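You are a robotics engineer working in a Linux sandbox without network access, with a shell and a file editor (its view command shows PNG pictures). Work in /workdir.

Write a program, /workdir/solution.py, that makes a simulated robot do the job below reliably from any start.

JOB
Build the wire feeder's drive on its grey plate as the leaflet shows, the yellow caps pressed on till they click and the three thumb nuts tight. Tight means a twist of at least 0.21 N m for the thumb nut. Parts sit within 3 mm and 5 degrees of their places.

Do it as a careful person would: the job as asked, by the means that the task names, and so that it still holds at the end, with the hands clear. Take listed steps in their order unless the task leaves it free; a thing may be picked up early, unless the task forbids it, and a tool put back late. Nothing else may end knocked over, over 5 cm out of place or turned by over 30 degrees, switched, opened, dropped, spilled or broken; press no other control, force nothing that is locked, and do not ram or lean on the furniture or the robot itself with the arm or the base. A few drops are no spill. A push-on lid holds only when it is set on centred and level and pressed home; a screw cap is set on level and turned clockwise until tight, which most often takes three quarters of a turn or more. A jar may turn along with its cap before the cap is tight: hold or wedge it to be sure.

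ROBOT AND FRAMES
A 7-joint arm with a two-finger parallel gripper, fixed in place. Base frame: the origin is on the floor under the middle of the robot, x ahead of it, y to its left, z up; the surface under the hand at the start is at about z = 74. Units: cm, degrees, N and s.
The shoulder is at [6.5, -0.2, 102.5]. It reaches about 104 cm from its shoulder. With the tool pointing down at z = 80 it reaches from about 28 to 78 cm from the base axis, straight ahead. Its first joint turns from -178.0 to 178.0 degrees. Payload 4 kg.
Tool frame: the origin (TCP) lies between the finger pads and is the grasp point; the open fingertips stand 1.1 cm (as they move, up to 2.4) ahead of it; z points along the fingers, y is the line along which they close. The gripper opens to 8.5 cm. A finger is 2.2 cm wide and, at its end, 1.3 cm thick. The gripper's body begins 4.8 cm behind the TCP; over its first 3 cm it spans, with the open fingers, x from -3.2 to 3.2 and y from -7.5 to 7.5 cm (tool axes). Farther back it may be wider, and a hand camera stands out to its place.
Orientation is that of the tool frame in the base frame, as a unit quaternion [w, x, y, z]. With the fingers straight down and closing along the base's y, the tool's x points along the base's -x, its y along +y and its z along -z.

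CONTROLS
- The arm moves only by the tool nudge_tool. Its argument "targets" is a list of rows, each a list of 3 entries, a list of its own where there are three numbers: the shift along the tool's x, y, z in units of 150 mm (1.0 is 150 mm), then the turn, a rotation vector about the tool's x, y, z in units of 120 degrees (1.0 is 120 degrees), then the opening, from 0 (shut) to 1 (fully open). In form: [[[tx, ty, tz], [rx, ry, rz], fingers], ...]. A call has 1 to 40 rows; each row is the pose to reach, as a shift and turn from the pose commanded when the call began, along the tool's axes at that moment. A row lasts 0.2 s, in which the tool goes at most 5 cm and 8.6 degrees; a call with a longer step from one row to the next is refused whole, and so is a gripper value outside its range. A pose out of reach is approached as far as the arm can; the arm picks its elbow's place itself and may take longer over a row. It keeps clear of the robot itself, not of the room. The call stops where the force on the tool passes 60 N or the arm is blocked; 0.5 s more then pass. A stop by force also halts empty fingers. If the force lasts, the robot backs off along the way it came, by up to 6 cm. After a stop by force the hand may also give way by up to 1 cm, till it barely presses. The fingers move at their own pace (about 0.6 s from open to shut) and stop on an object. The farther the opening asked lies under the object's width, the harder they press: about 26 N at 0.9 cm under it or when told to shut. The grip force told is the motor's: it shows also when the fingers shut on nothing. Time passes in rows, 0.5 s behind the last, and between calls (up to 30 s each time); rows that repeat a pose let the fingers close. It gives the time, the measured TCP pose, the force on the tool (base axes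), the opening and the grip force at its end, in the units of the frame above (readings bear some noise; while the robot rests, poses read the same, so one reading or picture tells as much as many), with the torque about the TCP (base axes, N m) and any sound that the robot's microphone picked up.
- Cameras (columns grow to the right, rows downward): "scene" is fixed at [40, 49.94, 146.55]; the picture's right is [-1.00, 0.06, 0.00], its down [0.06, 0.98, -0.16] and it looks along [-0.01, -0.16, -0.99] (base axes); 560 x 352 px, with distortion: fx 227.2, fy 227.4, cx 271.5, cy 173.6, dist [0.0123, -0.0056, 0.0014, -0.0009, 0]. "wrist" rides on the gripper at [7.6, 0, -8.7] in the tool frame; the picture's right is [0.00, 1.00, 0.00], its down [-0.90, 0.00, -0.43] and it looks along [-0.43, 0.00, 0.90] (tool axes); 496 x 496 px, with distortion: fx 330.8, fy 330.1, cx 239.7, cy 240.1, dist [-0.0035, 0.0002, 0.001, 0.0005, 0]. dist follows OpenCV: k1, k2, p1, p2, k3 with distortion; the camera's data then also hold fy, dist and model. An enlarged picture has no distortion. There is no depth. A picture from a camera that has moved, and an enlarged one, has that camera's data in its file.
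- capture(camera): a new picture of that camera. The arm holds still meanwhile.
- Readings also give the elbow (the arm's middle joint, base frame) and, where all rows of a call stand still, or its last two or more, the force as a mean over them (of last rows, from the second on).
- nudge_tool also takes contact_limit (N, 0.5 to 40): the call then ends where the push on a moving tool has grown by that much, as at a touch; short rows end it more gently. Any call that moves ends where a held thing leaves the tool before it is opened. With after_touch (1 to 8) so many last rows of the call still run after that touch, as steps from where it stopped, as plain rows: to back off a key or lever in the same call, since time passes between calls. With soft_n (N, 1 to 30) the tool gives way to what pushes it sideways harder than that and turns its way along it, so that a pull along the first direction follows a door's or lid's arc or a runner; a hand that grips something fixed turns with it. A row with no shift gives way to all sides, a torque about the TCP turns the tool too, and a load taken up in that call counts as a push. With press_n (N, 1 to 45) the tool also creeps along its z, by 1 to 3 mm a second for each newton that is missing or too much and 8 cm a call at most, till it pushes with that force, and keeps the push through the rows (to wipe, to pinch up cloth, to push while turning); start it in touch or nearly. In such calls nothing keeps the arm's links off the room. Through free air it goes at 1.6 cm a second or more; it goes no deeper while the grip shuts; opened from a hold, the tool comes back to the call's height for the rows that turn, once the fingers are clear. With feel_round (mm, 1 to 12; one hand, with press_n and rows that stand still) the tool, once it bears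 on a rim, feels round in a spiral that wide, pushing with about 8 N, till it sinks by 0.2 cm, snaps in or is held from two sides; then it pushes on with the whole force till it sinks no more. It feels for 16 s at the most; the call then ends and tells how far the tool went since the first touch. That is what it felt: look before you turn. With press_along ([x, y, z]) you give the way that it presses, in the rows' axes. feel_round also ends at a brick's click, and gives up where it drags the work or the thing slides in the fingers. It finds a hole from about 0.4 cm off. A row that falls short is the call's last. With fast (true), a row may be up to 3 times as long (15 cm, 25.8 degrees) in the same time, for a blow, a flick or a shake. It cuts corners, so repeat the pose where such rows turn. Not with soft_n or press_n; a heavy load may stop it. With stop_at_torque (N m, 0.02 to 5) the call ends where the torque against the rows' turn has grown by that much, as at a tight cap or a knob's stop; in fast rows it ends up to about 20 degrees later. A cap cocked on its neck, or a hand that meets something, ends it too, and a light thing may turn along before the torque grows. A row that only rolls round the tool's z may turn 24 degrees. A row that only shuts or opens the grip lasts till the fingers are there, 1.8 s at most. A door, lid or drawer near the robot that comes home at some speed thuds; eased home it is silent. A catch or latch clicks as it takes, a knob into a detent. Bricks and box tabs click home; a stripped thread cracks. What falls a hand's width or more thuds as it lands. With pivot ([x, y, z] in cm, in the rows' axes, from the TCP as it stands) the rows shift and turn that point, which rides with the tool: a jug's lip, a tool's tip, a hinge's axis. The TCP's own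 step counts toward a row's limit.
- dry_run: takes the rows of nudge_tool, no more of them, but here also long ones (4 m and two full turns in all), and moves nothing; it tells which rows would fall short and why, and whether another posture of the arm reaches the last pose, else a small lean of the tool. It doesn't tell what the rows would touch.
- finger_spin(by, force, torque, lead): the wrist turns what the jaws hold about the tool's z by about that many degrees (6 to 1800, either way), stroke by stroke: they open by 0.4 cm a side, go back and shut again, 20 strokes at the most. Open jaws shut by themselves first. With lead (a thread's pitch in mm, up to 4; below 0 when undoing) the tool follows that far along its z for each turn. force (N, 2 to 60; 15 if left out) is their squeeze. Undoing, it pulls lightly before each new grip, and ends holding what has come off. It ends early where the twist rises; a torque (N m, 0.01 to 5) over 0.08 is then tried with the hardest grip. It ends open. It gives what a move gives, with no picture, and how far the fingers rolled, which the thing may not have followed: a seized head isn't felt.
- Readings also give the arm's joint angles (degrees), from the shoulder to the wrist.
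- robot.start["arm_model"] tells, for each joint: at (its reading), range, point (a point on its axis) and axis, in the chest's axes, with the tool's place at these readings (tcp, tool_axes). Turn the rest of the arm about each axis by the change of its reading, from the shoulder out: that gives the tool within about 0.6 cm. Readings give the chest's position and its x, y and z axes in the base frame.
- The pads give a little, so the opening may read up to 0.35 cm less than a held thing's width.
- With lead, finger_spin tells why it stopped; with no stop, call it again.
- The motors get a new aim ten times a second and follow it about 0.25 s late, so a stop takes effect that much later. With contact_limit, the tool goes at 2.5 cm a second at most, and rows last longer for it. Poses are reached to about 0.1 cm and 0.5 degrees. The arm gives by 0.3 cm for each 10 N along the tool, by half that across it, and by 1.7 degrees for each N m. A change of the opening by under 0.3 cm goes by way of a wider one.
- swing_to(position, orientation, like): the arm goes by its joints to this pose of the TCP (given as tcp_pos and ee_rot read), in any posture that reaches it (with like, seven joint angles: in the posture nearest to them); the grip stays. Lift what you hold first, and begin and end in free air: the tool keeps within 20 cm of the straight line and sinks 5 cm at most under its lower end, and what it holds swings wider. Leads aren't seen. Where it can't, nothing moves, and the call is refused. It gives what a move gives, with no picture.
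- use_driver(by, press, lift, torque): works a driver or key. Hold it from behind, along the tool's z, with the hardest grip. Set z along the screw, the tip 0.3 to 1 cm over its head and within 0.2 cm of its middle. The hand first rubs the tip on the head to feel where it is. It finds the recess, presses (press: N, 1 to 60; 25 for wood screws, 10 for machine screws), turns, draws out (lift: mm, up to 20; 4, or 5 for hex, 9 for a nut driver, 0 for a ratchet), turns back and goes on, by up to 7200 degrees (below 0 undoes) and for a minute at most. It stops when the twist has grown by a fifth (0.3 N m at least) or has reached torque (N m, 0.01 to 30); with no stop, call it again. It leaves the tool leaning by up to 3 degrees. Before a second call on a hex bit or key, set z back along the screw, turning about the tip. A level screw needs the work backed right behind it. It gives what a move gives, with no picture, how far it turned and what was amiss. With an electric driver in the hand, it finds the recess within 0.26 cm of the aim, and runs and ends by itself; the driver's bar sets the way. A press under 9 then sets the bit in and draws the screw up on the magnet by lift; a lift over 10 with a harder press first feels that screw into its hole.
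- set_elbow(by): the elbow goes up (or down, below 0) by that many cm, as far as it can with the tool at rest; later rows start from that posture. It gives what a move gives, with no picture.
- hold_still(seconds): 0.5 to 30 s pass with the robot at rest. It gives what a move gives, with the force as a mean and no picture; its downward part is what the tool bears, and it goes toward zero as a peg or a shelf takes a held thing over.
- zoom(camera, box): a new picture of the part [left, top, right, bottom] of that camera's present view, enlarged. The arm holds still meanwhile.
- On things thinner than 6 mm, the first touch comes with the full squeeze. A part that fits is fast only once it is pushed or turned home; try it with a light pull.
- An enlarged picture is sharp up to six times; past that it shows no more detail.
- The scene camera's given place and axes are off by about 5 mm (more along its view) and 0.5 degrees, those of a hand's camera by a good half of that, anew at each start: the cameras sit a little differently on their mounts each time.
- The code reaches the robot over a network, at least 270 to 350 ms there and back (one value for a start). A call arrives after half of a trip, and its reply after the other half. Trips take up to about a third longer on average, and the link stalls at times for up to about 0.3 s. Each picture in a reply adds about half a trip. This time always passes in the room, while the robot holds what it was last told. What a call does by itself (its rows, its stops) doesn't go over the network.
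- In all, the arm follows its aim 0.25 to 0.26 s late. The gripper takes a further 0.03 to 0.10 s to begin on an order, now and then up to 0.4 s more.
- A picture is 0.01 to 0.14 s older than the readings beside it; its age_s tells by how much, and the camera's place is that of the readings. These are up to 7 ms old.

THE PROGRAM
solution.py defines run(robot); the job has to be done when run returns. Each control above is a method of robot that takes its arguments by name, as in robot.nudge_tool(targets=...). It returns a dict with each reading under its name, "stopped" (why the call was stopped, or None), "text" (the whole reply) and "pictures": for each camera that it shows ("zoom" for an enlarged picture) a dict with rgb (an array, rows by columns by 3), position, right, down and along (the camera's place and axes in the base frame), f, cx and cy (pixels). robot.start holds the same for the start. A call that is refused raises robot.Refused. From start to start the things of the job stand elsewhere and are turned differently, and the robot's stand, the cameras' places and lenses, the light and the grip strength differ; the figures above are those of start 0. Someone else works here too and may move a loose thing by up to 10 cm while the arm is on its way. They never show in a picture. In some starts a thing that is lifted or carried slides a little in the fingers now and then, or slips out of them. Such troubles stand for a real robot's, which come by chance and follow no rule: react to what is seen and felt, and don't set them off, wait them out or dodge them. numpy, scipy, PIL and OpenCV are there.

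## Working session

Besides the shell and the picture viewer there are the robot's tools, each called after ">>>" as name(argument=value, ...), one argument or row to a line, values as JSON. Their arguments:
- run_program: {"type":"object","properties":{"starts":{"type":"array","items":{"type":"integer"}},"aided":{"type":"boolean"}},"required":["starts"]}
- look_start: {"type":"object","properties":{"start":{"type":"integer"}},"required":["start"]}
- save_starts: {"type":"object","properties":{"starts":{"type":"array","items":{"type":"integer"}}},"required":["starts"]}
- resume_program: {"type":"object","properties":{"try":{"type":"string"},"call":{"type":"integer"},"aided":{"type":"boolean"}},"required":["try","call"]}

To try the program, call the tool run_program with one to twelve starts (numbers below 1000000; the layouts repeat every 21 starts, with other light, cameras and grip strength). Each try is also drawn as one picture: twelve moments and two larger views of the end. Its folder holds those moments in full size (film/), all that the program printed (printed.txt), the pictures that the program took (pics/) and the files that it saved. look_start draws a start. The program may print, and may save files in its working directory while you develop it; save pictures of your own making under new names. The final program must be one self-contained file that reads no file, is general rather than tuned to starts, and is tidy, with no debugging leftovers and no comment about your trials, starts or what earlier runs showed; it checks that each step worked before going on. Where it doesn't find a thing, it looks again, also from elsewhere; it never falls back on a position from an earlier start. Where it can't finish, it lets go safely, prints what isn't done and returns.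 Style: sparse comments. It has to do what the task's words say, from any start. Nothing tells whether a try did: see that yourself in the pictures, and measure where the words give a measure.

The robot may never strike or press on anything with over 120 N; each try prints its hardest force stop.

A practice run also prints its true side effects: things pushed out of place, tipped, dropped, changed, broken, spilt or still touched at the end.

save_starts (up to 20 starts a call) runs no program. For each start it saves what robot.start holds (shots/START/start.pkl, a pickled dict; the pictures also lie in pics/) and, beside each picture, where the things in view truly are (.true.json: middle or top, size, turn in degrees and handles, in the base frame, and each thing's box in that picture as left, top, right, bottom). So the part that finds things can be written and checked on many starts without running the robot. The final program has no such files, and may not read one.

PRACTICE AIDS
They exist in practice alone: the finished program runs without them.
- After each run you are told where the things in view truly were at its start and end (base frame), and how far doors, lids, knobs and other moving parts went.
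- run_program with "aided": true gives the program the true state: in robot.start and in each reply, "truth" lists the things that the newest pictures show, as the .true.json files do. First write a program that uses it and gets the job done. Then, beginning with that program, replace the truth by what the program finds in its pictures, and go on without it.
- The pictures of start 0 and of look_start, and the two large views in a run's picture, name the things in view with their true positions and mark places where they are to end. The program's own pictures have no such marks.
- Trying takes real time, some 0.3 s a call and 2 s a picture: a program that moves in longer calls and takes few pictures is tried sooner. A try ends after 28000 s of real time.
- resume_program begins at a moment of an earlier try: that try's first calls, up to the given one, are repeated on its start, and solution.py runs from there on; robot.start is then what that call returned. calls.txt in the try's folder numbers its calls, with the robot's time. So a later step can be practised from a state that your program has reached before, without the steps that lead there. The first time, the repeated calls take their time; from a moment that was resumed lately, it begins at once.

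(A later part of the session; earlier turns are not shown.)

```bash
cd /workdir && wc -l src/*.py && cat src/h_job.py
```

```text
  248 src/a_geom.py
  262 src/b_models.py
  372 src/c_vision.py
   74 src/d_kin.py
  129 src/e_arm.py
  243 src/f_cell.py
  195 src/g_plan.py
  332 src/h_job.py
 1855 total
# ---------------------------------------------------------------- the job

PITCH = 0.1
TIGHT = 0.21
FASTENERS = ("cap", "nut")
ATTEMPTS = 14


class Stuck(Exception):
    """Trying again wouldn't help."""


def sits_at(thing, place):
    wanted = Thing(thing.kind, place)
    return norm(thing.middle - wanted.middle) < 0.3 and alike(thing, wanted, 4.5)


class Fitter:
    def __init__(self, robot):
        self.arm = Arm(robot)
        self.cell = Cell(self.arm)
        self.plan = Planner(self.cell)
        self.near = None        # where the part in hand or sought was last
        self.slant = np.eye(4)  # what a free fit of the held part gets wrong
        self.usual_match = 1.0

    def complete(self, kind):
        """Whether all parts of this kind are accounted for."""
        known = self.cell.loose + self.cell.fitted
        return sum(thing.kind is kind for thing in known) >= sum(step.kind is kind for step in STEPS)

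    def find(self, kind):
        """The loose parts of this kind, the nearest to the plate first."""
        cell = self.cell
        for distance in (44, 34, 52):
            if kind in cell.fallen and not self.complete(kind):
                thing = cell.scan_plate(kind)
                note("ON PLATE", thing and (inv(cell.plate) @ thing.T)[:3, 3], thing and thing.tilt)
                if thing:
                    cell.add(thing)
            if not cell.search(lambda: self.complete(kind), self.near, distance):
                cell.fallen.add(kind)
            things = [thing for thing in cell.loose if thing.kind is kind]
            if things:
                return sorted(things, key=lambda thing: norm(thing.middle - cell.plate[:3, 3]))
        raise Stuck(f"no {kind.name} was found")

    def approach(self, thing, grasp):
        """Brings the hand over the part and corrects its pose; returns whether the grasp still suits."""
        cell, arm, tool = self.cell, self.arm, thing.T @ grasp.hold
        note("grasp", thing.kind.name, thing.T[:3, 3], round(thing.tilt), grasp.rest, grasp.width, round(grasp.opening, 1), cell.kin.to_polar(tool))
        arm.opening, self.near = grasp.opening, cell.below(thing.middle)
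        self.plan.failed.append(tool)
        cell.travel(backed(tool, STAND_OFF))
        self.plan.failed.pop()
        picture = cell.scan()
        match = refit([picture], thing)
        note("close look", (thing.T @ grasp.hold - tool)[:3, 3], turn_of(inv(tool) @ thing.T @ grasp.hold), round(match, 2))
        if match < 0.5:
            cell.loose = [other for other in cell.loose if other is not thing]
            self.plan.failed.append(tool)
            cell.scan()
            return False
        if grasp.rest is None and thing.kind.name in FASTENERS and shows_bore(picture, thing):
            note("UPSIDE DOWN")
            cell.add(thing.overturned)
            return False
        cell.add(thing)
        tool = thing.T @ grasp.hold
        return self.plan.leeway(tool, grasp.opening, cell.obstacles(thing), -tool[:3, 2]) > 0.12

    def pick(self, thing, grasp):
        cell, arm, tool = self.cell, self.arm, thing.T @ grasp.hold
        cell.loose.remove(thing)
        arm.move(backed(tool, 6.5))
        arm.move(tool, contact_limit=5, pace=0.3)
        if norm((arm.tool - tool)[:3, 3]) < 0.4:
            arm.grip(grasp.width - 1.3)
            note("width", arm.width, grasp.width)
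        if abs(arm.width - grasp.width) > 0.4:
            self.plan.failed.append(tool)
            arm.grip(grasp.opening)
            arm.move(backed(tool, 4))
            raise Dropped(f"the fingers missed the {thing.kind.name}")
        self.plan.failed.clear()
        slide = (inv(tool) @ arm.tool)[:3, 3] * (1, 0, 1)
        arm.held = Thing(thing.kind, inv(grasp.hold @ pose(slide)))
        self.slant, self.usual_match = np.eye(4), 1.0
        if grasp.rest is None:
            self.gauge_held()
        arm.move(shifted(arm.aim, 2.5 * Z), pace=1)

    def view_held(self):
        """A picture of the held part, the pose at which it is thought to be, and a function that fits it."""
        arm, kind, shape = self.arm, self.arm.held.kind, self.arm.held.kind.shape
        picture = arm.look(apply(arm.tool @ arm.held.T, shape.middle + 1.4 * (shape.corners - shape.middle)))
        picture.others, spin = self.cell.fixtures(), 1 if kind.period else 0.01
        note_picture(picture, kind=kind.name, guess=picture.tool @ arm.held.T)

        def fit_from(guess, reach, free=True):
            doubt = (0.3, 0.05, 0.3, 0.5, 4, spin) if free else (0.1, 0.05, 0.01, 0.1, 0.3, spin)
            return fit([picture], shape, guess, doubt, reach, picture.tool[:3, :3])

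        return picture.tool, picture.tool @ arm.held.T, fit_from

    def gauge_held(self):
        """Finds how the part sits in the fingers while it still stands on the table."""
        tool, guess, fit_from = self.view_held()
        firm, match = fit_from(guess, 0.25, free=False)
        note("first", (firm - guess)[:3, 3] @ tool[:3, :3], round(match, 2))
        if match > 0.5:
            self.arm.held.T = inv(tool) @ firm
            self.slant, self.usual_match = inv(fit_from(firm, 0.1)[0]) @ firm, match
            note("slant", self.slant[:3, 3], turn_of(self.slant))

    def follow_held(self):
        """Finds how the part sits in the fingers now; returns its pose, or None if it can't be made out."""
        tool, guess, fit_from = self.view_held()
        T, match = fit_from(guess, 0.25, free=False)
        if norm((T - guess)[:3, 3]) > 0.07 or match < self.usual_match - 0.25:
            starts = [guess @ inv(self.slant), T] + [shifted(guess, z * tool[:3, 2]) for z in (0.3, 0.6, 0.9)]
            free, other = max((fit_from(start, 0.4) for start in starts), key=lambda pair: pair[1])
            note("SLID", (T - guess)[:3, 3] @ tool[:3, :3], round(match, 2), round(self.usual_match, 2), "free", (free @ self.slant - guess)[:3, 3] @ tool[:3, :3], turn_of(free @ self.slant @ inv(guess)) @ tool[:3, :3], round(other, 2))
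            if other > match + 0.05:
                T, match = free @ self.slant, other
        if match < 0.35:
            return None
        self.arm.held.T = inv(tool) @ T
        return T

    def set_down(self, rest):
        """Puts the held part on a free place of the table, with that side up."""
        cell, arm, kind = self.cell, self.arm, self.arm.held.kind
        for _ in range(3):
            place = self.plan.resting_place(rest)
            note("set down", (inv(cell.plate) @ place)[:3, 3], rest)
            cell.travel(shifted(place @ inv(arm.held.T), 4 * Z))
            cell.scan()
            if cell.gap(kind.shape, place, cell.obstacles()) > 1:
                break
        before = arm.held.T
        if self.follow_held() is None or between(before[:3, 2], arm.held.T[:3, 2]) > 12:
            cell.fallen.add(kind)
        tool = place @ inv(arm.held.T)
        tips = apply(tool, hand_shape(round(arm.width, 1)).corners)[:, 2].min()
        tool = shifted(tool, max(0.0, cell.table + 0.45 - tips) * Z)
        if not arm.move(shifted(tool, 0.6 * Z), contact_limit=3)["stopped"]:
            arm.move(shifted(tool, -0.4 * Z), contact_limit=3, pace=0.2)
        cell.add(Thing(kind, place))
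        arm.held = None
        arm.grip(min(FULL_OPENING, arm.width + 1.2))
        arm.move(backed(arm.aim, 4), pace=1)

    def put_aside(self):
        arm = self.arm
        arm.move(shifted(arm.aim, 6 * Z), pace=1)
        up = (arm.tool @ arm.held.T)[2, :3]
        self.set_down(max(arm.held.kind.shape.rests, key=lambda rest: rest @ up))

    def line_up(self, place):
        """The tool's pose at which the held part would be at place."""
        arm, part = self.arm, self.follow_held()
        if part is not None:
            note("off", (inv(place) @ part)[:3, 3], turn_of(inv(place) @ part))
            if not arm.held.kind.period:
                place = place @ flat(0, 0, 0, heading((inv(place) @ part)[:3, 0]))
            seat = place @ inv(arm.held.T)
            if self.plan.leeway(seat, arm.width + RELEASE, self.cell.obstacles(), Z) > 0:
                return seat
        raise Setback(f"the {arm.held.kind.name} has shifted in the fingers")

    def insert(self, step):
        """Brings the held part down its pin or into its pocket; returns its pose and how far it stays above its seat."""
        cell, arm = self.cell, self.arm
        proud = {"nut": step.depth - 0.3, "cap": 0.6}.get(step.kind.name, 0.2)
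        place, _ = self.plan.seating(step, inv(arm.held.T), arm.width, 0.03)
        if place is None:
            raise Setback(f"there is no room for the hand to fit the {step.kind.name}")
        seat = place @ inv(arm.held.T)
        cell.travel(shifted(seat, (step.depth + 2.5) * Z))
        for _ in range(3):
            for height in (1.5, 0.4):
                arm.move(shifted(seat, (step.depth + height) * Z), pace=0.4)
                seat = self.line_up(place)
            arm.move(shifted(seat, (step.depth + 0.15) * Z), shifted(seat, -0.3 * Z), contact_limit=5, pace=0.3)
            note("short", (arm.tool - seat)[:3, 3])
            if arm.tool[2, 3] - seat[2, 3] > proud:
                arm.move(arm.aim, rest=2, press_n=10, feel_round=3)
                note("FELT", (arm.tool - seat)[:3, 3])
            if arm.tool[2, 3] - seat[2, 3] < proud:
                return place, max(0.0, arm.tool[2, 3] - seat[2, 3])
        raise Setback(f"the {step.kind.name} didn't go on")

    def press_home(self):
        if "snap" not in self.arm.heard:
            self.arm.move(self.arm.aim, rest=8, press_n=20)
        if "snap" not in self.arm.heard:
            raise Setback("the cap didn't click")

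    def tighten(self, place, rise):
        """Runs a thumb nut down its thread stroke by stroke, then twists it tight."""
        arm, grasp = self.arm, KINDS["nut"].grasps[0]
        seat = shifted(tool_axes(heading(arm.aim[:3, 0])), apply(place, grasp.hold[:3, 3]))
        back, forth = self.plan.sweep(seat, grasp.width + RELEASE)
        note("sweep", back, forth, rise)
        if forth - back < 15:
            raise Setback("there is no room to turn the nut")

        def at(turn, height):
            return seat @ pose((0, 0, -height), (0, 0, turn))

        def regrip(squeeze):
            now = turn_of(inv(seat) @ arm.aim)[2]
            arm.move(at(now, rise), at(back, rise), opening=grasp.width + RELEASE, spin=22, rest=2, then=grasp.width - squeeze)
            if arm.width < grasp.width - 0.4:
                raise Dropped("the nut has come off its thread")

        arm.move(place @ flat(0, 0, -0.04, -forth) @ inv(place) @ arm.aim, stop_at_torque=0.12)
        arm.held, rolled = None, 0
        while rolled < 360 * 12:
            regrip(0.65)
            rolled, rise = rolled + forth - back, max(0.0, rise - PITCH * (forth - back) / 360)
            if arm.move(at(turn_of(inv(seat) @ arm.aim)[2], rise), at(forth, rise - 0.03), spin=22, stop_at_torque=0.12)["stopped"]:
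                regrip(2.0)
                twists = [0.0]
                while np.mean(twists[-2:]) < TIGHT + 0.1 and len(twists) < (forth - back) / 3:
                    twists.append(arm.move(arm.aim @ pose(turn=(0, 0, 3)), spin=1.5)["moment"][2])
                note("twists", rolled, rise, twists)
                if np.convolve(twists, (0.5, 0.5)).max() > TIGHT + 0.04:
                    return
        raise Stuck("the nut doesn't get tight")

    def let_go(self):
        arm = self.arm
        arm.held = None
        arm.grip(arm.width + RELEASE)
        arm.move(shifted(arm.aim, 3 * Z), shifted(arm.aim, 10 * Z), pace=2)

    def confirm(self, kind, place):
        """Whether pictures from two sides show the part in its place; if so, it counts as fitted."""
        cell, thing = self.cell, Thing(kind, place)
        pictures = [cell.look(circle(thing.middle, kind.shape.radius + 1)), cell.view_plate()]
        thing.T, match = fit(pictures, kind.shape, place, (0.1, 0.1, 0.3, 1, 1, 2 if kind.period else 0.01), 0.3)
        note("placed", (inv(place) @ thing.T)[:3, 3], turn_of(inv(place) @ thing.T), round(match, 2))
        note_picture(pictures[0], kind=kind.name, guess=place, T=thing.T, placed=True)
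        if match < 0.45 or not sits_at(thing, place):
            thing = cell.scan_plate(kind)
            note("SECOND LOOK", thing and ((inv(place) @ thing.T)[:3, 3], turn_of(inv(place) @ thing.T)))
            if thing is None or not sits_at(thing, place):
                return False
        cell.fitted.append(Thing(kind, place))
        cell.reference = pictures[1]
        return True

    def attempt(self, step):
        """Fits the step's part, or does one thing that has to come first; returns whether the part is fitted."""
        arm, cell, kind = self.arm, self.cell, step.kind
        if arm.held:
            self.put_aside()
        things = self.find(kind)
        if kind.name not in FASTENERS and sits_at(things[0], cell.plate @ step.place):
            cell.loose.remove(things[0])
            return self.confirm(kind, cell.plate @ step.place)
        thing, grasp = self.plan.choose(things)
        if not self.approach(thing, grasp):
            return False
        self.pick(thing, grasp)
        if grasp.rest is not None:
            self.set_down(grasp.rest)
            return False
        arm.heard.clear()
        place, rise = self.insert(step)
        if kind.name == "cap":
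            self.press_home()
        if kind.name == "nut":
            self.tighten(place, rise)
        self.let_go()
        if self.confirm(kind, place):
            return True
        raise (Stuck if kind.name in FASTENERS else Dropped)(f"the {kind.name} isn't seen in its place")

    def fit_part(self, step):
        arm, cell, trouble = self.arm, self.cell, f"the {step.kind.name} couldn't be brought to its place"
        for _ in range(ATTEMPTS):
            try:
                if self.attempt(step):
                    return
            except Dropped as setback:
                note("DROPPED", setback, apply(inv(cell.plate), arm.tool[:3, 3]))
                trouble, self.near = str(setback), cell.below(arm.tool[:3, 3])
                cell.fallen.add(step.kind)
                arm.move(shifted(arm.aim, 6 * Z))
            except Setback as setback:
                note("SETBACK", setback)
                trouble = str(setback)
        raise Stuck(trouble)

    def build(self, scene):
        cell = self.cell
        try:
            cell.set_up(scene)
        except Setback:
            cell.set_up(scene)
        cell.search(lambda: all(map(self.complete, KINDS.values())))
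        note_survey(cell)
        for step in STEPS:
            note("=== STEP", step.kind.name, self.arm.robot.t)
            self.fit_part(step)

    def give_up(self):
        """Sets down what the hand holds and draws it clear."""
        arm = self.arm
        try:
            if arm.held:
                self.put_aside()
        except Setback:
            if arm.held:
                arm.move(shifted(arm.aim, -25 * Z), contact_limit=3)
        self.let_go()


def run(robot):
    fitter, scene = Fitter(robot), robot.start["pictures"]["scene"]
    try:
        fitter.build(Picture(scene, given_pose(scene)))
        print("The drive is built: all parts are seated, both caps have clicked and the three nuts are tight.")
    except Exception as trouble:
        note_error()
        left = ", ".join(step.kind.name for step in STEPS[len(fitter.cell.fitted):])
        print(f"Stopped: {trouble}. Not fitted: {left}.")
        with suppress(Setback):
            fitter.give_up()
```

View /workdir/runs/027_start47/film.png

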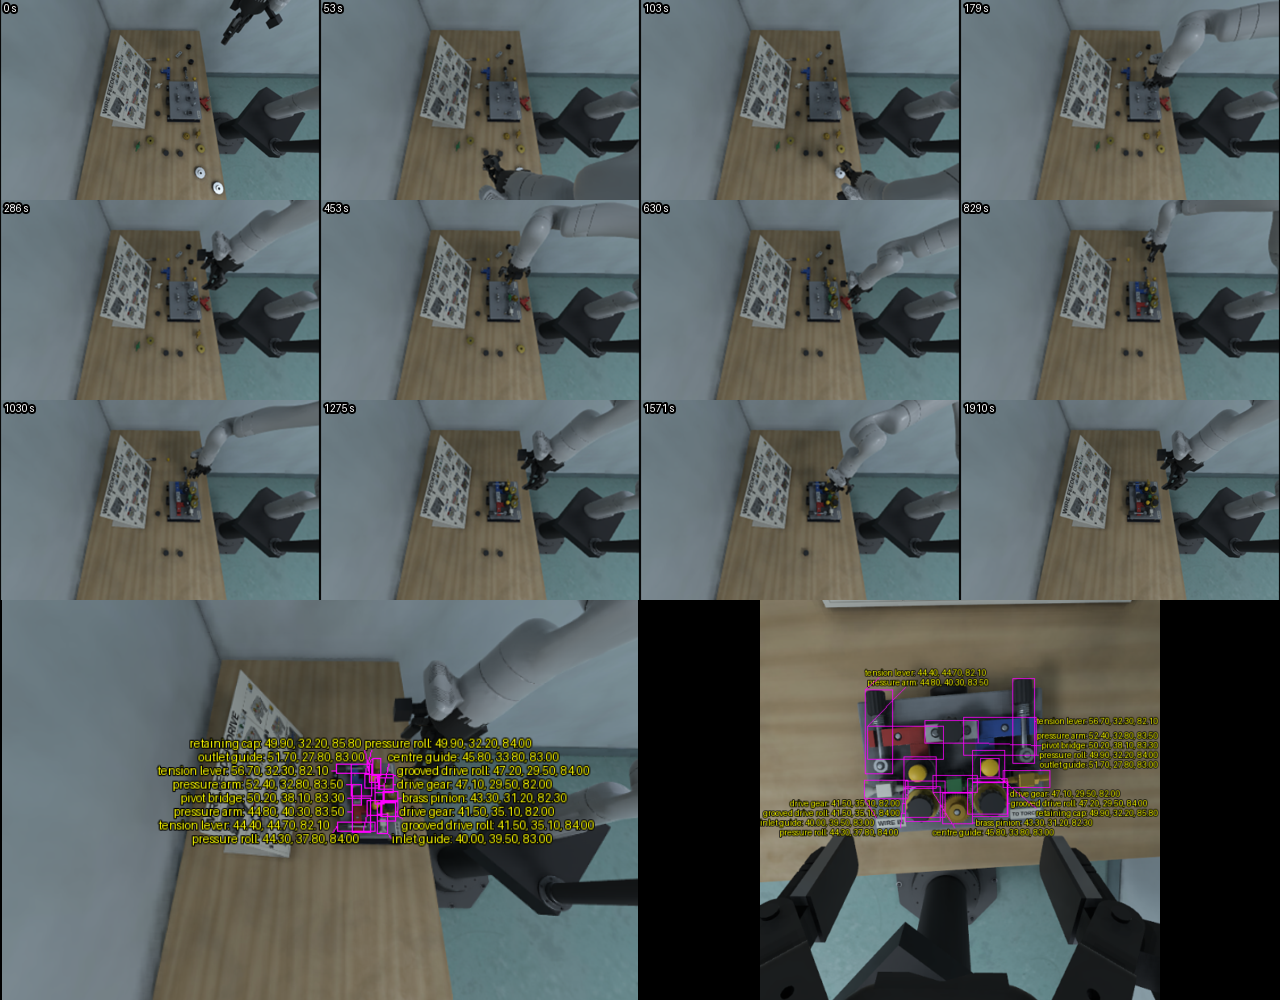

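```bash
cd /workdir && cat src/e_arm.py src/f_cell.py
```

```text
# ---------------------------------------------------------------- the arm

MOUNT = frame((7.63, 0, -8.66), np.array([[0, 1, 0], [-0.9027, 0, -0.4303], [-0.4303, 0, 0.9027]]).T)
FULL_OPENING = 8.5


class Setback(Exception):
    """A step didn't work out; it may be tried again."""


class Dropped(Setback):
    """The part is neither in the fingers nor in its place."""


def view_from(target, distance, yaw, lean):
    """The tool's pose at which the hand camera looks at target from that distance."""
    camera = tool_axes(yaw, lean) @ pose(turn=turn_of(MOUNT))
    return shifted(camera, target - distance * camera[:3, 2]) @ inv(MOUNT)


class Arm:
    def __init__(self, robot):
        self.robot, self.kin = robot, Kinematics(robot.start)
        self.lens = robot.start["pictures"]["wrist"]
        self.heard = set()
        self.read(robot.start)
        self.aim, self.opening = self.tool, FULL_OPENING
        self.held = None    # its pose is in the tool frame
        self.offsets, self.bias, self.mount_error = [], np.zeros(6), np.eye(4)

    def call(self, control, **arguments):
        try:
            return getattr(self.robot, control)(**arguments)
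        except self.robot.Refused as refusal:
            raise Setback(f"{control} was refused ({refusal})") from refusal

    def read(self, reply):
        w, x, y, z = reply["ee_rot"]
        self.tool = frame(reply["tcp_pos"], Rotation.from_quat([x, y, z, w]).as_matrix())
        self.joints, self.width = np.array(reply["joint angles"]), reply["width"]
        self.heard.update(str(reply.get("heard", "")).replace(",", " ").split())
        return reply

    def settle(self, reply, goal):
        self.read(reply)
        arrived = not reply["stopped"] and norm((self.tool - goal)[:3, 3]) < 0.6
        self.aim = goal if arrived and norm(turn_of(inv(goal) @ self.tool)) < 2 else self.tool
        if self.held and (self.width < self.opening + 0.4 or "left the tool" in (reply["stopped"] or "")):
            name, self.held = self.held.kind.name, None
            raise Dropped(f"the {name} slipped out of the fingers")
        return reply

    def targets(self, rows):
        """The (pose, opening) rows as the robot takes them; a turn runs on past half a turn without a jump."""
        found, last = [], np.zeros(3)
        for T, opening in rows:
            step = inv(self.aim) @ T
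            turn = turn_of(step)
            last = min(turn, turn - 360 * unit(turn), key=lambda option: norm(option - last))
            found.append([(step[:3, 3] / 15).tolist(), (last / 120).tolist(), min(1.0, opening / FULL_OPENING)])
        return found

    def move(self, *goals, opening=None, pace=4.0, spin=8.2, rest=0, then=None, **options):
        """Straight lines through the goals, pace cm and spin degrees to a row; then is the opening to end with."""
        if opening is not None:
            self.opening = opening
        path = [self.aim]
        for goal in goals:
            at = path[-1]
            step = inv(at) @ goal
            n = max(1, math.ceil(norm(step[:3, 3]) / pace), math.ceil(norm(turn_of(step)) / spin))
            path += [blend(at, goal, k / n) for k in range(1, n + 1)]
        rows = [(T, self.opening) for T in path[1:] + path[-1:] * rest]
        if then is not None:
            rows, self.opening = rows + [(path[-1], then)], then
        while True:
            piece = list(takewhile(lambda row: norm(turn_of(inv(self.aim) @ row[0])) < 170, rows[:40]))
            rows, end = rows[len(piece):], piece[-1][0]
            reply = self.settle(self.call("nudge_tool", targets=self.targets(piece), **options), end)
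            if not rows or self.aim is not end:
                return reply

    def grip(self, opening):
        return self.move(self.aim, opening=max(0.0, opening), rest=1)

    def swing(self, goal):
        """Goes by the joints, into the posture with the elbow up."""
        x, y, z, w = Rotation.from_matrix(goal[:3, :3]).as_quat().tolist()
        self.settle(self.call("swing_to", position=goal[:3, 3].tolist(), orientation=[w, x, y, z],
                              like=self.kin.solve(goal).tolist()), goal)

    def can_follow(self, path):
        rows = [(T, self.opening) for T in path[::-math.ceil(len(path) / 40)][::-1]]
        return "fall short" not in self.call("dry_run", targets=self.targets(rows))["text"]

    def raise_elbow(self):
        if abs(self.joints[2]) > 25:
            self.settle(self.call("set_elbow", by=20), self.aim)

    def look(self, points=None):
        """An enlarged picture of the points, or of the whole view. Its camera data also refine the tool's pose."""
        size = self.lens["rgb"].shape[0]
        low, side = np.zeros(2), size
        if points is not None:
            p = apply(inv(self.tool @ MOUNT @ self.mount_error), points)
            uv = p[:, :2] / np.maximum(p[:, 2:], 1) * self.lens["f"] + (self.lens["cx"], self.lens["cy"])
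            uv = uv.clip(0, size)
            side = float(np.clip(np.ptp(uv, axis=0).max(), size / 6, size))
            low = ((uv.min(0) + uv.max(0) - side) / 2).clip(0, size - side)
        data = self.call("zoom", camera="wrist", box=[*low.tolist(), *(low + side).tolist()])["pictures"]["zoom"]
        given, read = given_pose(data), self.tool @ MOUNT
        self.offsets.append(np.r_[(given - read)[:3, 3], turn_of(given @ inv(read))])
        picture = Picture(data, given, opening=self.width)
        self.correct(picture, given)
        if self.bias.any():
            self.aim = blend(self.aim, picture.tool, 0.5)
        return picture

    def correct(self, picture, given):
        camera = frame(given[:3, 3] - self.bias[:3], inv(pose(turn=self.bias[3:]))[:3, :3] @ given[:3, :3])
        picture.camera, picture.tool = camera @ self.mount_error, camera @ inv(MOUNT)

    def calibrate(self, pictures, plate):
        """Finds the camera data's offset from the readings, then the mount's error; returns the plate and match."""
        self.bias = np.mean(self.offsets, axis=0)
        for picture in pictures:
            self.correct(picture, picture.camera)
        plate, self.mount_error, match = fit_plate_and_mount(pictures, plate)
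        return plate, match
# ---------------------------------------------------------------- what is where

class Cell:
    """The plate, the leaflet and the parts, and ways for the hand between them."""

    def __init__(self, arm):
        self.arm, self.kin = arm, arm.kin
        self.plate = self.leaflet = self.wood = None
        self.loose, self.fitted = [], []
        self.fallen = set()     # kinds of which one may have been tipped over
        self.reference = None   # the plate from above, as the last step left it

    @property
    def table(self):
        return TABLE_HEIGHT if self.plate is None else self.plate[2, 3] - PLATE_HEIGHT

    def on_table(self, x, y):
        return apply(self.plate, (x, y, -PLATE_HEIGHT))

    def below(self, point):
        return np.r_[point[:2], self.table]

    def inland(self, point):
        """How far a point lies from the bench's open edges."""
        return (apply(inv(self.plate), point)[:2] - OPEN_EDGES).min()

    def off_walls(self, tool):
        corners = np.vstack([WRIST.corners, hand_shape(FULL_OPENING).corners])
        return self.plate is None or (apply(inv(self.plate) @ tool, corners)[:, :2] < WALLS).all()

    def free_at(self, tool):
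        """Whether the open hand can stand there with room to spare."""
        return self.kin.easy(tool) and self.off_walls(tool) and self.clearance(tool, FULL_OPENING, self.fixtures()) > 2

    def fixtures(self):
        found = [(PLATE, self.plate), (LEAFLET, self.leaflet)] + [thing.body for thing in self.fitted]
        return [(shape, T) for shape, T in found if T is not None]

    def obstacles(self, without=None):
        return self.fixtures() + [thing.body for thing in self.loose if thing is not without]

    @staticmethod
    def gap(shape, T, obstacles):
        """The least distance between a shape and the obstacles; at most 3."""
        least, middle = 3.0, apply(T, shape.middle)
        for other, place in obstacles:
            if norm(apply(place, other.middle) - middle) < shape.radius + other.radius + least:
                least = min(least, other.distance(apply(inv(place) @ T, shape.skin)))
        return least

    def clearance(self, tool, opening, obstacles, load=None):
        """The room left around the hand and what it carries; the wrist is held to a wider margin."""
        gaps = [self.gap(hand_shape(round(opening, 1)), tool, obstacles), self.gap(WRIST, tool, obstacles) - 0.5]
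        return min(gaps + ([self.gap(load.kind.shape, tool @ load.T, obstacles)] if load else []))

    def way(self, start, end, bow):
        """Polar poses from start to end, bowed outward by so much and as low as clears everything; or None."""
        arm, change = self.arm, np.abs(end - start)
        count = math.ceil(max(change[0] / 3, change[1] / 3.5 + abs(bow), (change[3:].sum() + change[0]) / 7.5, 1))
        stops = np.linspace(start, end, count + 1)
        stops[:, 1] += bow * np.sin(np.linspace(0, np.pi, count + 1))
        if arm.held:
            stops[1:-1, 2] = min(start[2], end[2])
        obstacles = self.obstacles() + [(TABLE, pose(self.table * Z))]
        for stop in stops:
            while True:
                T = self.kin.pulled_in(self.kin.from_polar(stop))
                if self.kin.in_reach(T) and self.clearance(T, arm.opening, obstacles, arm.held) > 1.8:
                    break
                stop[2] += 1.5
                if stop[2] > self.table + 50:
                    return None
        if not all(self.off_walls(self.kin.pulled_in(self.kin.from_polar(stop))) for stop in stops[2:-2]):
            return None
        apart = np.abs(np.subtract.outer(np.arange(count + 1), np.arange(count + 1)))
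        stops[:, 2] = (stops[:, 2] - 5 * np.maximum(0, apart - 1)).max(1)
        return stops

    def exposure(self, stops):
        """What a slip along this way would cost: the height of the fall, and more near the table's edge."""
        return sum(stop[2] - self.table + 3 * max(0, 10 - self.inland(self.kin.from_polar(stop)[:3, 3])) for stop in stops)

    def route(self, goal):
        """Round the shoulder to the goal, or None. A part is carried low, and beside things rather than over them."""
        start, end = (self.kin.to_polar(T) for T in (self.arm.aim, goal))
        start[5] = self.arm.joints[6] + wrap(start[5] - self.arm.joints[6])
        ways = (stops for stops in (self.way(start, end, bow) for bow in (0, 6, -6, -14)) if stops is not None)
        if self.arm.held:
            ways = sorted(ways, key=self.exposure)
        for stops in ways:
            for lift in (0, 8, 18):
                path = [self.kin.pulled_in(shifted(self.kin.from_polar(stop), lift * Z)) for stop in stops] + [goal]
                if self.arm.can_follow(path):
                    return path[:1] * 2 + path[1:-1] + path[-2:]
        return None

    def travel(self, goal):
        path = self.route(goal)
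        if path is None:
            raise Setback("there is no clear way for the hand")
        self.arm.move(*path, pace=2.5 if self.arm.held else 4.5)
        if norm((self.arm.aim - goal)[:3, 3]) > 0.01:
            raise Setback("the arm didn't get there")
        self.arm.raise_elbow()

    def viewpoint(self, point, distance):
        """A reachable pose that shows the point in the upper half of the picture, as steeply as can be."""
        for lean in (*range(15, 65, 5), 10, 5, 0):
            T = view_from(point, distance, self.kin.bearing(point), lean) @ pose((-4, 0, 0))
            if self.free_at(T):
                return T
        raise Setback("the place can't be looked at")

    def look(self, points=None):
        picture, held = self.arm.look(points), self.arm.held
        picture.others = self.fixtures() + ([(held.kind.shape, picture.tool @ held.T)] if held else [])
        return picture

    def locate_plate(self, scene):
        """Finds the plate, first where the scene camera shows it, else by looking round with the hand's."""
        top = TABLE_HEIGHT + PLATE_HEIGHT
        guess, _ = find_plate(scene, scene.locate([scene.K[:2, 2]], top)[0], top)
        around = [apply(flat(*self.kin.shoulder[:2], top, bearing), (45, 0, 0)) for bearing in (0, 35, 70, -35)]
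        for point in [apply(guess, (0, 2, 0))] + around:
            T = view_from(point, 46, self.kin.bearing(point), 27)
            if not self.kin.easy(T):
                continue
            try:
                self.arm.swing(T)
            except Setback:
                self.travel(T)
            picture = self.arm.look()
            plate, score = find_plate(picture, point, top)
            plate, match = fit([picture], PLATE, plate, (1, 1, 0.5, 0.01, 0.01, 3), 0.5)
            if score > 0.5 and match > 0.6:
                self.plate = plate
                return picture
        raise Setback("the plate wasn't found")

    def set_up(self, scene):
        """Finds the plate, the table's colour and the leaflet, and calibrates the hand camera on the plate."""
        overview = self.locate_plate(scene)
        uv = overview.project([self.on_table(x, y) for x in range(-36, 37, 2) for y in range(-12, 22, 2) if abs(x) > 15])
        u, v = uv[overview.inside(uv)].astype(int).T
        self.wood = np.median(overview.tones[v, u, :2][~overview.covered(0)[v, u]], axis=0)
        self.locate_leaflet(overview)
        pictures, ahead = [overview], heading(self.plate[:3, 1])
        corners = apply(self.plate, [(x, y, 0) for x in (-11.5, 11.5) for y in (-6.5, 8)])
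        for x, yaw, lean in ((0, 0, 45), (-9, 0, 0), (0, 80, 0), (9, 0, 0), (0, -80, 0)):
            T = view_from(apply(self.plate, (x, 1, 0)), 25, ahead + yaw, lean)
            if self.kin.easy(T):
                self.travel(T)
                pictures.append(self.arm.look(corners))
        self.plate, match = self.arm.calibrate(pictures, self.plate)
        if match < 0.65:
            raise Setback("the plate's pose isn't certain")
        self.locate_leaflet(overview)
        self.reference = self.view_plate()

    def locate_leaflet(self, picture):
        leaflet, score = find_leaflet(picture, self.plate, self.wood)
        self.leaflet = leaflet if score > 0.4 else None

    def view_plate(self):
        self.arm.opening = FULL_OPENING
        self.travel(self.viewpoint(apply(self.plate, (0, 2, 0)), 36))
        return self.look(apply(self.plate, [(x, y, 3) for x in (-12.5, 12.5) for y in (-7.5, 12)]))

    def add(self, thing):
        """Notes a loose part, in place of any that it overlaps."""
        self.loose = [other for other in self.loose if norm(other.middle - thing.middle) > 1.8
                      and self.gap(*thing.body, [other.body]) > -0.4] + [thing]

    def scan(self):
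        """Takes a picture, forgets the parts that have left their places on the table and adds the new ones."""
        picture = self.look()
        tones, wooden = table_tones(picture, self.wood)
        covered = picture.covered(4)
        for thing in list(self.loose):
            shown = picture.silhouette(*thing.body)
            if picture.inside(picture.project(thing.middle), 10) and (shown & ~covered).sum() > 0.5 * shown.sum():
                colour = evidence_for(thing.kind, tones, wooden)[shown & ~covered].mean()
                if colour < 0.1 and refit([picture], replace(thing)) < 0.6:
                    self.loose.remove(thing)
        cut = picture.silhouette(*picture.hand, 7) | ~np.pad(np.ones(np.array(covered.shape) - 6, bool), 3)
        if self.arm.held:
            cut |= picture.silhouette(*picture.others[-1], 7)
        pixels = picture.K[0, 0] / (picture.eye[2] - self.table)
        strange = grown(grown(wooden < 0.25, -1), 1) & table_mask(wooden) & ~covered
        for _ in range(2):
            known = list(self.loose)
            for thing in known:
                strange &= ~picture.silhouette(*thing.body, 0.5 * pixels)
            for blob in blobs(strange, 1.0 * pixels ** 2):
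                _, depth, _, middle = cv2.minMaxLoc(cv2.distanceTransform(np.uint8(blob), cv2.DIST_L2, 3))
                if not (blob & cut).any() and depth > 0.3 * pixels and blob.sum() < 120 * pixels ** 2:
                    if not self.examine(picture.locate([middle], self.table + 1)[0] - Z):
                        strange &= ~blob
        return picture

    def examine(self, point):
        picture = self.look(circle(point + Z, 8))
        known = [replace(thing) for thing in self.loose if norm(thing.middle - point) < 10]
        thing = identify(picture, point, self.wood, self.fallen, [thing for thing in known if refit([picture], thing) > 0.65])
        if thing and self.gap(*thing.body, self.fixtures()) > -2:
            self.add(thing)
            return thing
        return None

    def scan_plate(self, kind):
        """Looks for a part of that kind that has fallen on the plate; returns it or None."""
        pictures = [self.view_plate()]
        top = pictures[0]
        density = top.density(self.plate[:3, 3])
        changed = filled(changes(self.reference, top, self.plate) & ~top.silhouette(*top.hand, 8), 0.3 * density)
        on_plate = top.silhouette(PLATE, self.plate, -3)
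        patches = blobs(grown(grown(changed, -0.2 * density), 0.2 * density), 1.5 * density ** 2)
        patches = [patch for patch in patches if on_plate[patch].mean() > 0.3]
        if not patches:
            return None
        point = top.locate([np.argwhere(patches[0]).mean(0)[::-1]], self.plate[2, 3] + 1)[0] - Z
        for yaw in (-65, 65, 0):
            T = view_from(point + 2 * Z, 26, self.kin.bearing(point) + yaw, -10)
            if len(pictures) < 3 and self.free_at(T):
                self.travel(T)
                pictures.append(self.look(circle(point + 2 * Z, kind.shape.radius + 4)))
        places = [self.plate @ step.place for step in STEPS[len(self.fitted):] if step.kind is kind]
        return identify_on_plate(pictures, point, kind, changed & grown(patches[0], density), self.wood, places)

    def search(self, wanted, near=None, distance=44):
        """Looks over the table, starting near a point if given, until wanted() holds."""
        spots = [(-36, 14), (-36, -6), (0, -10), (0, 17), (36, -6), (36, 14), (20, 24), (-20, 24), (-48, 28), (48, 28),
                 (18, 2), (-18, 2), (-52, 0), (52, 0)]
        points = [self.on_table(*spot) for spot in spots]
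        if near is not None:
            points = [near] + sorted(points, key=lambda point: norm(point - near))
        for point in points:
            if wanted():
                break
            with suppress(Setback):
                self.travel(self.viewpoint(point, distance))
                self.scan()
        return wanted()
```

```bash
cd /workdir && cat src/g_plan.py src/d_kin.py
```

```text
# ---------------------------------------------------------------- grasps

STAND_OFF = 9.0
RELEASE = 0.6


def pinch_grasps(kind, up, pinch, axis, approach):
    """(merit, grasp) for a few places of the pads that clear the table now, and nearly so when the part is set down."""
    shape, tip = kind.shape, finger_tip(pinch.width)
    R = np.c_[np.cross(axis, approach), axis, approach]
    patch, skin, centre = pinch.patch @ R, shape.skin @ R, shape.centre_of_mass @ R
    low, high, y = patch.min(0), patch.max(0), patch[0, 1]
    x, z = (m.ravel() for m in np.meshgrid(np.arange(low[0] - 0.6, high[0] + 0.7, 0.2), np.arange(low[2] + 0.4, high[2] + 1.3, 0.1)))

    def under_pads(points, margin):
        depth = z[:, None] - points[:, 2]
        return (np.abs(x[:, None] - points[:, 0]) < 1.1 + margin) & (depth > -margin) & (depth < 3.5 + 30 * max(0, margin))

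    covered = pinch.size * under_pads(patch, -0.15).mean(1)
    blocked = under_pads(skin[np.abs(np.abs(skin[:, 1] - y) - pinch.width / 2 - 1.05) < 0.9], 0.15).any(1)
    ups = np.vstack([up, shape.rests]) @ R
    floors = (shape.corners @ R @ ups.T).min(0)
    origins = np.c_[x, np.full_like(x, y), z - tip]
    lowest = np.minimum((hand_shape(round(pinch.width, 1)).corners @ ups.T).min(0) - 0.3 * np.abs(ups[:, 1]),
                        (WRIST.corners @ ups.T).min(0) - 1.0)
    leans = np.degrees(np.arccos(np.clip(-ups[:, 2], -1, 1)))
    drops = np.maximum(0, 0.2 + floors - lowest - origins @ ups.T)
    clear = (drops < 0.9) & (leans < 62) & (np.abs(ups[:, 1]) < 0.6)
    costs = 0.012 * leans + np.abs(ups[:, 1]) + 3 * drops
    merits = np.minimum(covered, 1.2) - 0.15 * np.hypot(x - centre[0], y - centre[1]) - 0.02 * (z - low[2]) - costs[:, 0]
    merits = np.where(clear[:, 1:] & (clear[:, 0] & (drops[:, 0] == 0) & ~blocked & (covered > 0.25))[:, None],
                      merits[:, None] + 10 * shape.rests @ kind.best_up - costs[:, 1:], -np.inf)
    for best in {np.argmax(merits + bias[:, None]) for bias in (0 * x, x, -x, -2 * z)}:
        n, rest = divmod(best, len(shape.rests))
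        if merits[n, rest] > -np.inf:
            yield merits[n, rest], Grasp(pinch.width, frame(R @ origins[n], R), rest=shape.rests[rest])


@lru_cache(None)
def turning_grasps(kind, up):
    """(merit, grasp) for the ways to take a part that lies with that side up, the best first."""
    up, found = unit(up), []
    for pinch in kind.pinches:
        for axis in pinch.axes[np.abs(pinch.axes @ up) < 0.6]:
            for lean in range(-60, 61, 10):
                approach = apply(pose(turn=axis * lean), unit(axis * (axis @ up) - up))
                found += pinch_grasps(kind, up, pinch, axis, approach)
    return sorted(found, key=lambda pair: -pair[0])


def canted(thing, ranked):
    """The grasps tipped a little toward one finger, for more reach or room."""
    for merit, grasp in ranked:
        pads = pose((0, 0, finger_tip(grasp.width) - 0.5))
        for cant in (-10, 10):
            hold = grasp.hold @ pads @ pose(turn=(cant, 0, 0)) @ inv(pads)
            if apply(thing.T @ hold, hand_shape(round(grasp.width + 1.6, 1)).corners)[:, 2].min() > thing.bottom + 0.2:
                yield merit, replace(grasp, hold=hold)


class Planner:
    def __init__(self, cell):
        self.cell, self.kin = cell, cell.kin
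        self.failed = []    # poses of the tool at which a grasp has come to nothing

    def twist(self, T):
        return abs(self.kin.to_polar(T)[5])

    def next_step(self, kind):
        return next((step for step in STEPS[len(self.cell.fitted):] if step.kind is kind), None)

    def leeway(self, tool, opening, obstacles, way):
        """The least distance of the hand from the obstacles as it comes and goes along way."""
        least = 3.0
        for k in (0, 1.5, 3.5, 6, STAND_OFF):
            least = min(least, self.cell.clearance(shifted(tool, way * k), opening, obstacles))
            if least < 0:
                break
        return least

    def room(self, tool, opening, obstacles, way):
        """The leeway, or below zero where the arm can't bring the hand."""
        ends = tool, shifted(tool, way * STAND_OFF)
        if self.twist(tool) > 168 or not all(self.kin.in_reach(end) and self.cell.off_walls(end) for end in ends):
            return -1.0
        return self.leeway(tool, opening, obstacles, way)

    def seating(self, step, hold, width, margin=0.12):
        """The part's pose in its place, turned so that the hand has the most room, and that turn's merit."""
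        obstacles, best = self.cell.obstacles(), (None, -np.inf)
        for yaw in np.arange(0, 360, step.kind.period or 5):
            place = self.cell.plate @ step.place @ flat(0, 0, 0, yaw)
            twist = self.twist(place @ hold)
            if twist < 150 and 0.45 - 0.001 * twist > best[1]:
                room = self.room(place @ hold, width + RELEASE, obstacles, Z)
                merit = min(room, 0.45) - 0.001 * twist
                if room > margin and merit > best[1]:
                    best = place, merit
        return best

    def workable(self, thing, ranked, margin=0.22):
        """Those of the (merit, grasp) pairs for which the hand has room where the part lies."""
        obstacles = self.cell.obstacles(without=thing)
        for merit, grasp in ranked:
            tool = thing.T @ grasp.hold
            if any(norm((tool - other)[:3, 3]) < 1 and norm(turn_of(inv(other) @ tool)) < 20 for other in self.failed):
                continue
            for opening in (min(FULL_OPENING, grasp.width + 1.6), grasp.width + 0.7):
                room = self.room(tool, opening, obstacles, -tool[:3, 2])
                if room > margin and self.cell.clearance(tool, opening, [thing.body]) > 0.08:
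                    if self.kin.solve(tool) is not None:
                        merit += min(room, 1.0) + 0.5 * (opening - grasp.width) + self.kin.easy(tool)
                        yield merit, replace(grasp, opening=opening)
                    break

    def fitting_grasp(self, thing, margin=0.22):
        step = self.next_step(thing.kind)
        if not (step and thing.standing):
            return None
        ranked = [(-0.003 * self.twist(thing.T @ grasp.hold) - 0.5 * grasp.hold[2, 3], grasp) for grasp in thing.kind.grasps]
        ranked = [(merit + (3 * self.seating(step, grasp.hold, grasp.width)[1] if thing.kind.period else 0), grasp)
                  for merit, grasp in self.workable(thing, ranked, margin)]
        merit, grasp = max(ranked, key=lambda pair: pair[0], default=(-np.inf, None))
        return grasp if merit > -np.inf else None

    def moving_grasp(self, thing):
        """A grasp with which to set the part down elsewhere, as nearly upright as can be."""
        ranked = [(merit - 0.003 * self.twist(thing.T @ grasp.hold), grasp) for merit, grasp in turning_grasps(thing.kind, thing.up)]
        ranked.sort(key=lambda pair: -pair[0])
        for options in (ranked, canted(thing, ranked)):
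            found = list(islice(self.workable(thing, options), 25))
            if found:
                return max(found, key=lambda pair: pair[0])[1]
        return None

    def choose(self, things):
        """One of the parts with a grasp for it, or else a neighbour that is in the way, to be set aside."""
        for thing in things:
            grasp = self.fitting_grasp(thing) or self.moving_grasp(thing)
            if grasp:
                return thing, grasp
        for other in sorted(self.cell.loose, key=lambda other: norm(other.middle - things[0].middle)):
            if other not in things and self.cell.gap(*other.body, [things[0].body]) < 3:
                grasp = self.moving_grasp(other)
                if grasp:
                    return other, grasp
        self.failed.clear()
        raise Setback(f"the {things[0].kind.name} can't be grasped where it lies")

    def promising(self, thing):
        """Whether the part could be fitted from where it lies, or at least turned more upright."""
        if thing.standing:
            grasp = self.fitting_grasp(thing, 0.7)
            return grasp is not None and self.kin.easy(thing.T @ grasp.hold)
        better = [pair for pair in turning_grasps(thing.kind, thing.up) if (pair[1].rest - thing.up) @ thing.kind.best_up > 0.15]
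        return any(self.kin.easy(thing.T @ grasp.hold) for _, grasp in self.workable(thing, better[:60], 1.0))

    def resting_place(self, rest):
        """A free place on the table where the held part can be set down with that side up and taken again."""
        cell, arm, held = self.cell, self.cell.arm, self.cell.arm.held
        obstacles, lying = cell.obstacles(), held.kind.shape.lying(rest)
        spots = [cell.on_table(side * x, y) for side in (-1, 1) for x in range(20, 49, 3) for y in range(-3, 25, 3)]
        spots.sort(key=lambda spot: norm(spot - arm.aim[:3, 3]) + 3 * abs(norm((spot - self.kin.shoulder)[:2]) - 53))

        def places(margin, step):
            for spot in spots:
                ahead = self.kin.bearing(spot) - heading((lying @ inv(held.T))[:3, 0])
                for yaw in sorted(range(-135, 136, step), key=abs):
                    thing = Thing(held.kind, flat(*spot, ahead + yaw) @ lying)
                    tool = thing.T @ inv(held.T)
                    if (cell.gap(*thing.body, obstacles) > margin and self.room(tool, arm.width + 1.2, obstacles, Z) > 0.8
                            and self.kin.easy(tool)):
                        yield thing

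        def within_reach(thing):
            return cell.route(shifted(thing.T @ inv(held.T), 4 * Z)) is not None

        others = []
        for thing in islice(chain(places(2.9, 45), places(1.2, 15)), 60):
            if not self.promising(thing):
                others.append(thing)
            elif within_reach(thing):
                return thing.T
        for thing in filter(within_reach, others):
            return thing.T
        raise Setback("there is no room to set the part down")

    def sweep(self, tool, opening):
        """How far the hand can roll back and forth about the fingers."""
        obstacles = self.cell.obstacles()

        def free(turn):
            return self.room(tool @ pose(turn=(0, 0, turn)), opening, obstacles, Z) > 0.2

        return [side * 5 * len(list(takewhile(free, range(5 * side, 55 * side, 5 * side)))) for side in (-1, 1)]
# ---------------------------------------------------------------- kinematics

class Kinematics:
    def __init__(self, start):
        model = start["arm_model"]
        chest = frame(start["chest position"], np.array(start["chest axes"]).T)
        self.rest, self.range = np.array(model["at"]), np.array(model["range"])
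        self.points = apply(chest, model["point"])
        self.axes = unit(model["axis"]) @ chest[:3, :3].T
        self.tool = chest @ frame(model["tcp"], np.array(model["tool_axes"]).T)
        self.shoulder = np.array([*self.points[0, :2], self.points[1, 2]])
        self.wrist = apply(inv(self.tool), self.points[5])
        self.span = norm(self.points[3] - self.points[1]) + norm(self.points[5] - self.points[3])

    def forward(self, q):
        """The tool's pose, and the point and axis of each joint."""
        turns = Rotation.from_rotvec(self.axes * (q - self.rest)[:, None], degrees=True).as_matrix()
        T, points, axes = np.eye(4), [], []
        for R, point, axis in zip(turns, self.points, self.axes):
            points.append(apply(T, point))
            axes.append(T[:3, :3] @ axis)
            T[:3, 3] += T[:3, :3] @ (point - R @ point)
            T[:3, :3] = T[:3, :3] @ R
        return T @ self.tool, np.array(points), np.array(axes)

    def bearing(self, point):
        return heading(point - self.shoulder)

    def to_polar(self, T):
        """Bearing, radius, height, tilt (two numbers) and twist, all as seen from the shoulder."""
        bearing = self.bearing(T[:3, 3])
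        R = inv(flat(0, 0, 0, bearing)) @ T
        tilt = turn_between(-Z, R[:3, 2])
        twist = heading((inv(pose(turn=tilt)) @ R)[:3, 0])
        return np.array([bearing, norm((T[:3, 3] - self.shoulder)[:2]), T[2, 3], *tilt[:2], twist])

    def from_polar(self, polar):
        bearing, radius, z, *tilt, twist = polar
        return flat(*self.shoulder[:2], z, bearing) @ pose((radius, 0, 0), (*tilt, 0)) @ tool_axes(twist)

    def stretch(self, T):
        return norm(apply(T, self.wrist) - self.shoulder)

    def in_reach(self, T):
        return 27 < self.stretch(T) < self.span - 1.0

    def pulled_in(self, T):
        """The pose, moved toward the shoulder as far as it takes to reach it."""
        while self.stretch(T) > self.span - 1.0 and norm((T[:3, 3] - self.shoulder)[:2]) > 25:
            T = shifted(T, 0.5 * unit((self.shoulder - T[:3, 3]) * (1, 1, 0)))
        return T

    def solve(self, T):
        """Joint angles for T with the elbow up, or None."""
        if not self.in_reach(T):
            return None
        bearing = self.bearing(apply(T, self.wrist))
        q = np.array([bearing, 40, 0, 70, 0, 70, wrap(heading(T[:3, 0]) - bearing)], float)
        free = [0, 1, 3, 4, 5, 6]
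        for _ in range(40):
            now, points, axes = self.forward(q)
            error = np.r_[T[:3, 3] - now[:3, 3], 30 * np.radians(turn_of(T @ inv(now)))]
            if norm(error) < 0.01:
                fits = (q > self.range[:, 0] + 6).all() and (q < self.range[:, 1] - 6).all()
                return q if fits and abs(q[4]) < 110 else None
            J = np.c_[np.cross(axes, now[:3, 3] - points), 30 * axes][free].T
            step = np.degrees(np.linalg.solve(J.T @ J + 0.3 * np.eye(6), J.T @ error))
            q[free] += step * min(1.0, 20 / np.abs(step).max())
        return None

    def easy(self, T):
        """Whether T is reached with the wrist well bent and not rolled near its end."""
        q = self.solve(T)
        return q is not None and q[5] > 15 and abs(q[6]) < 155
```

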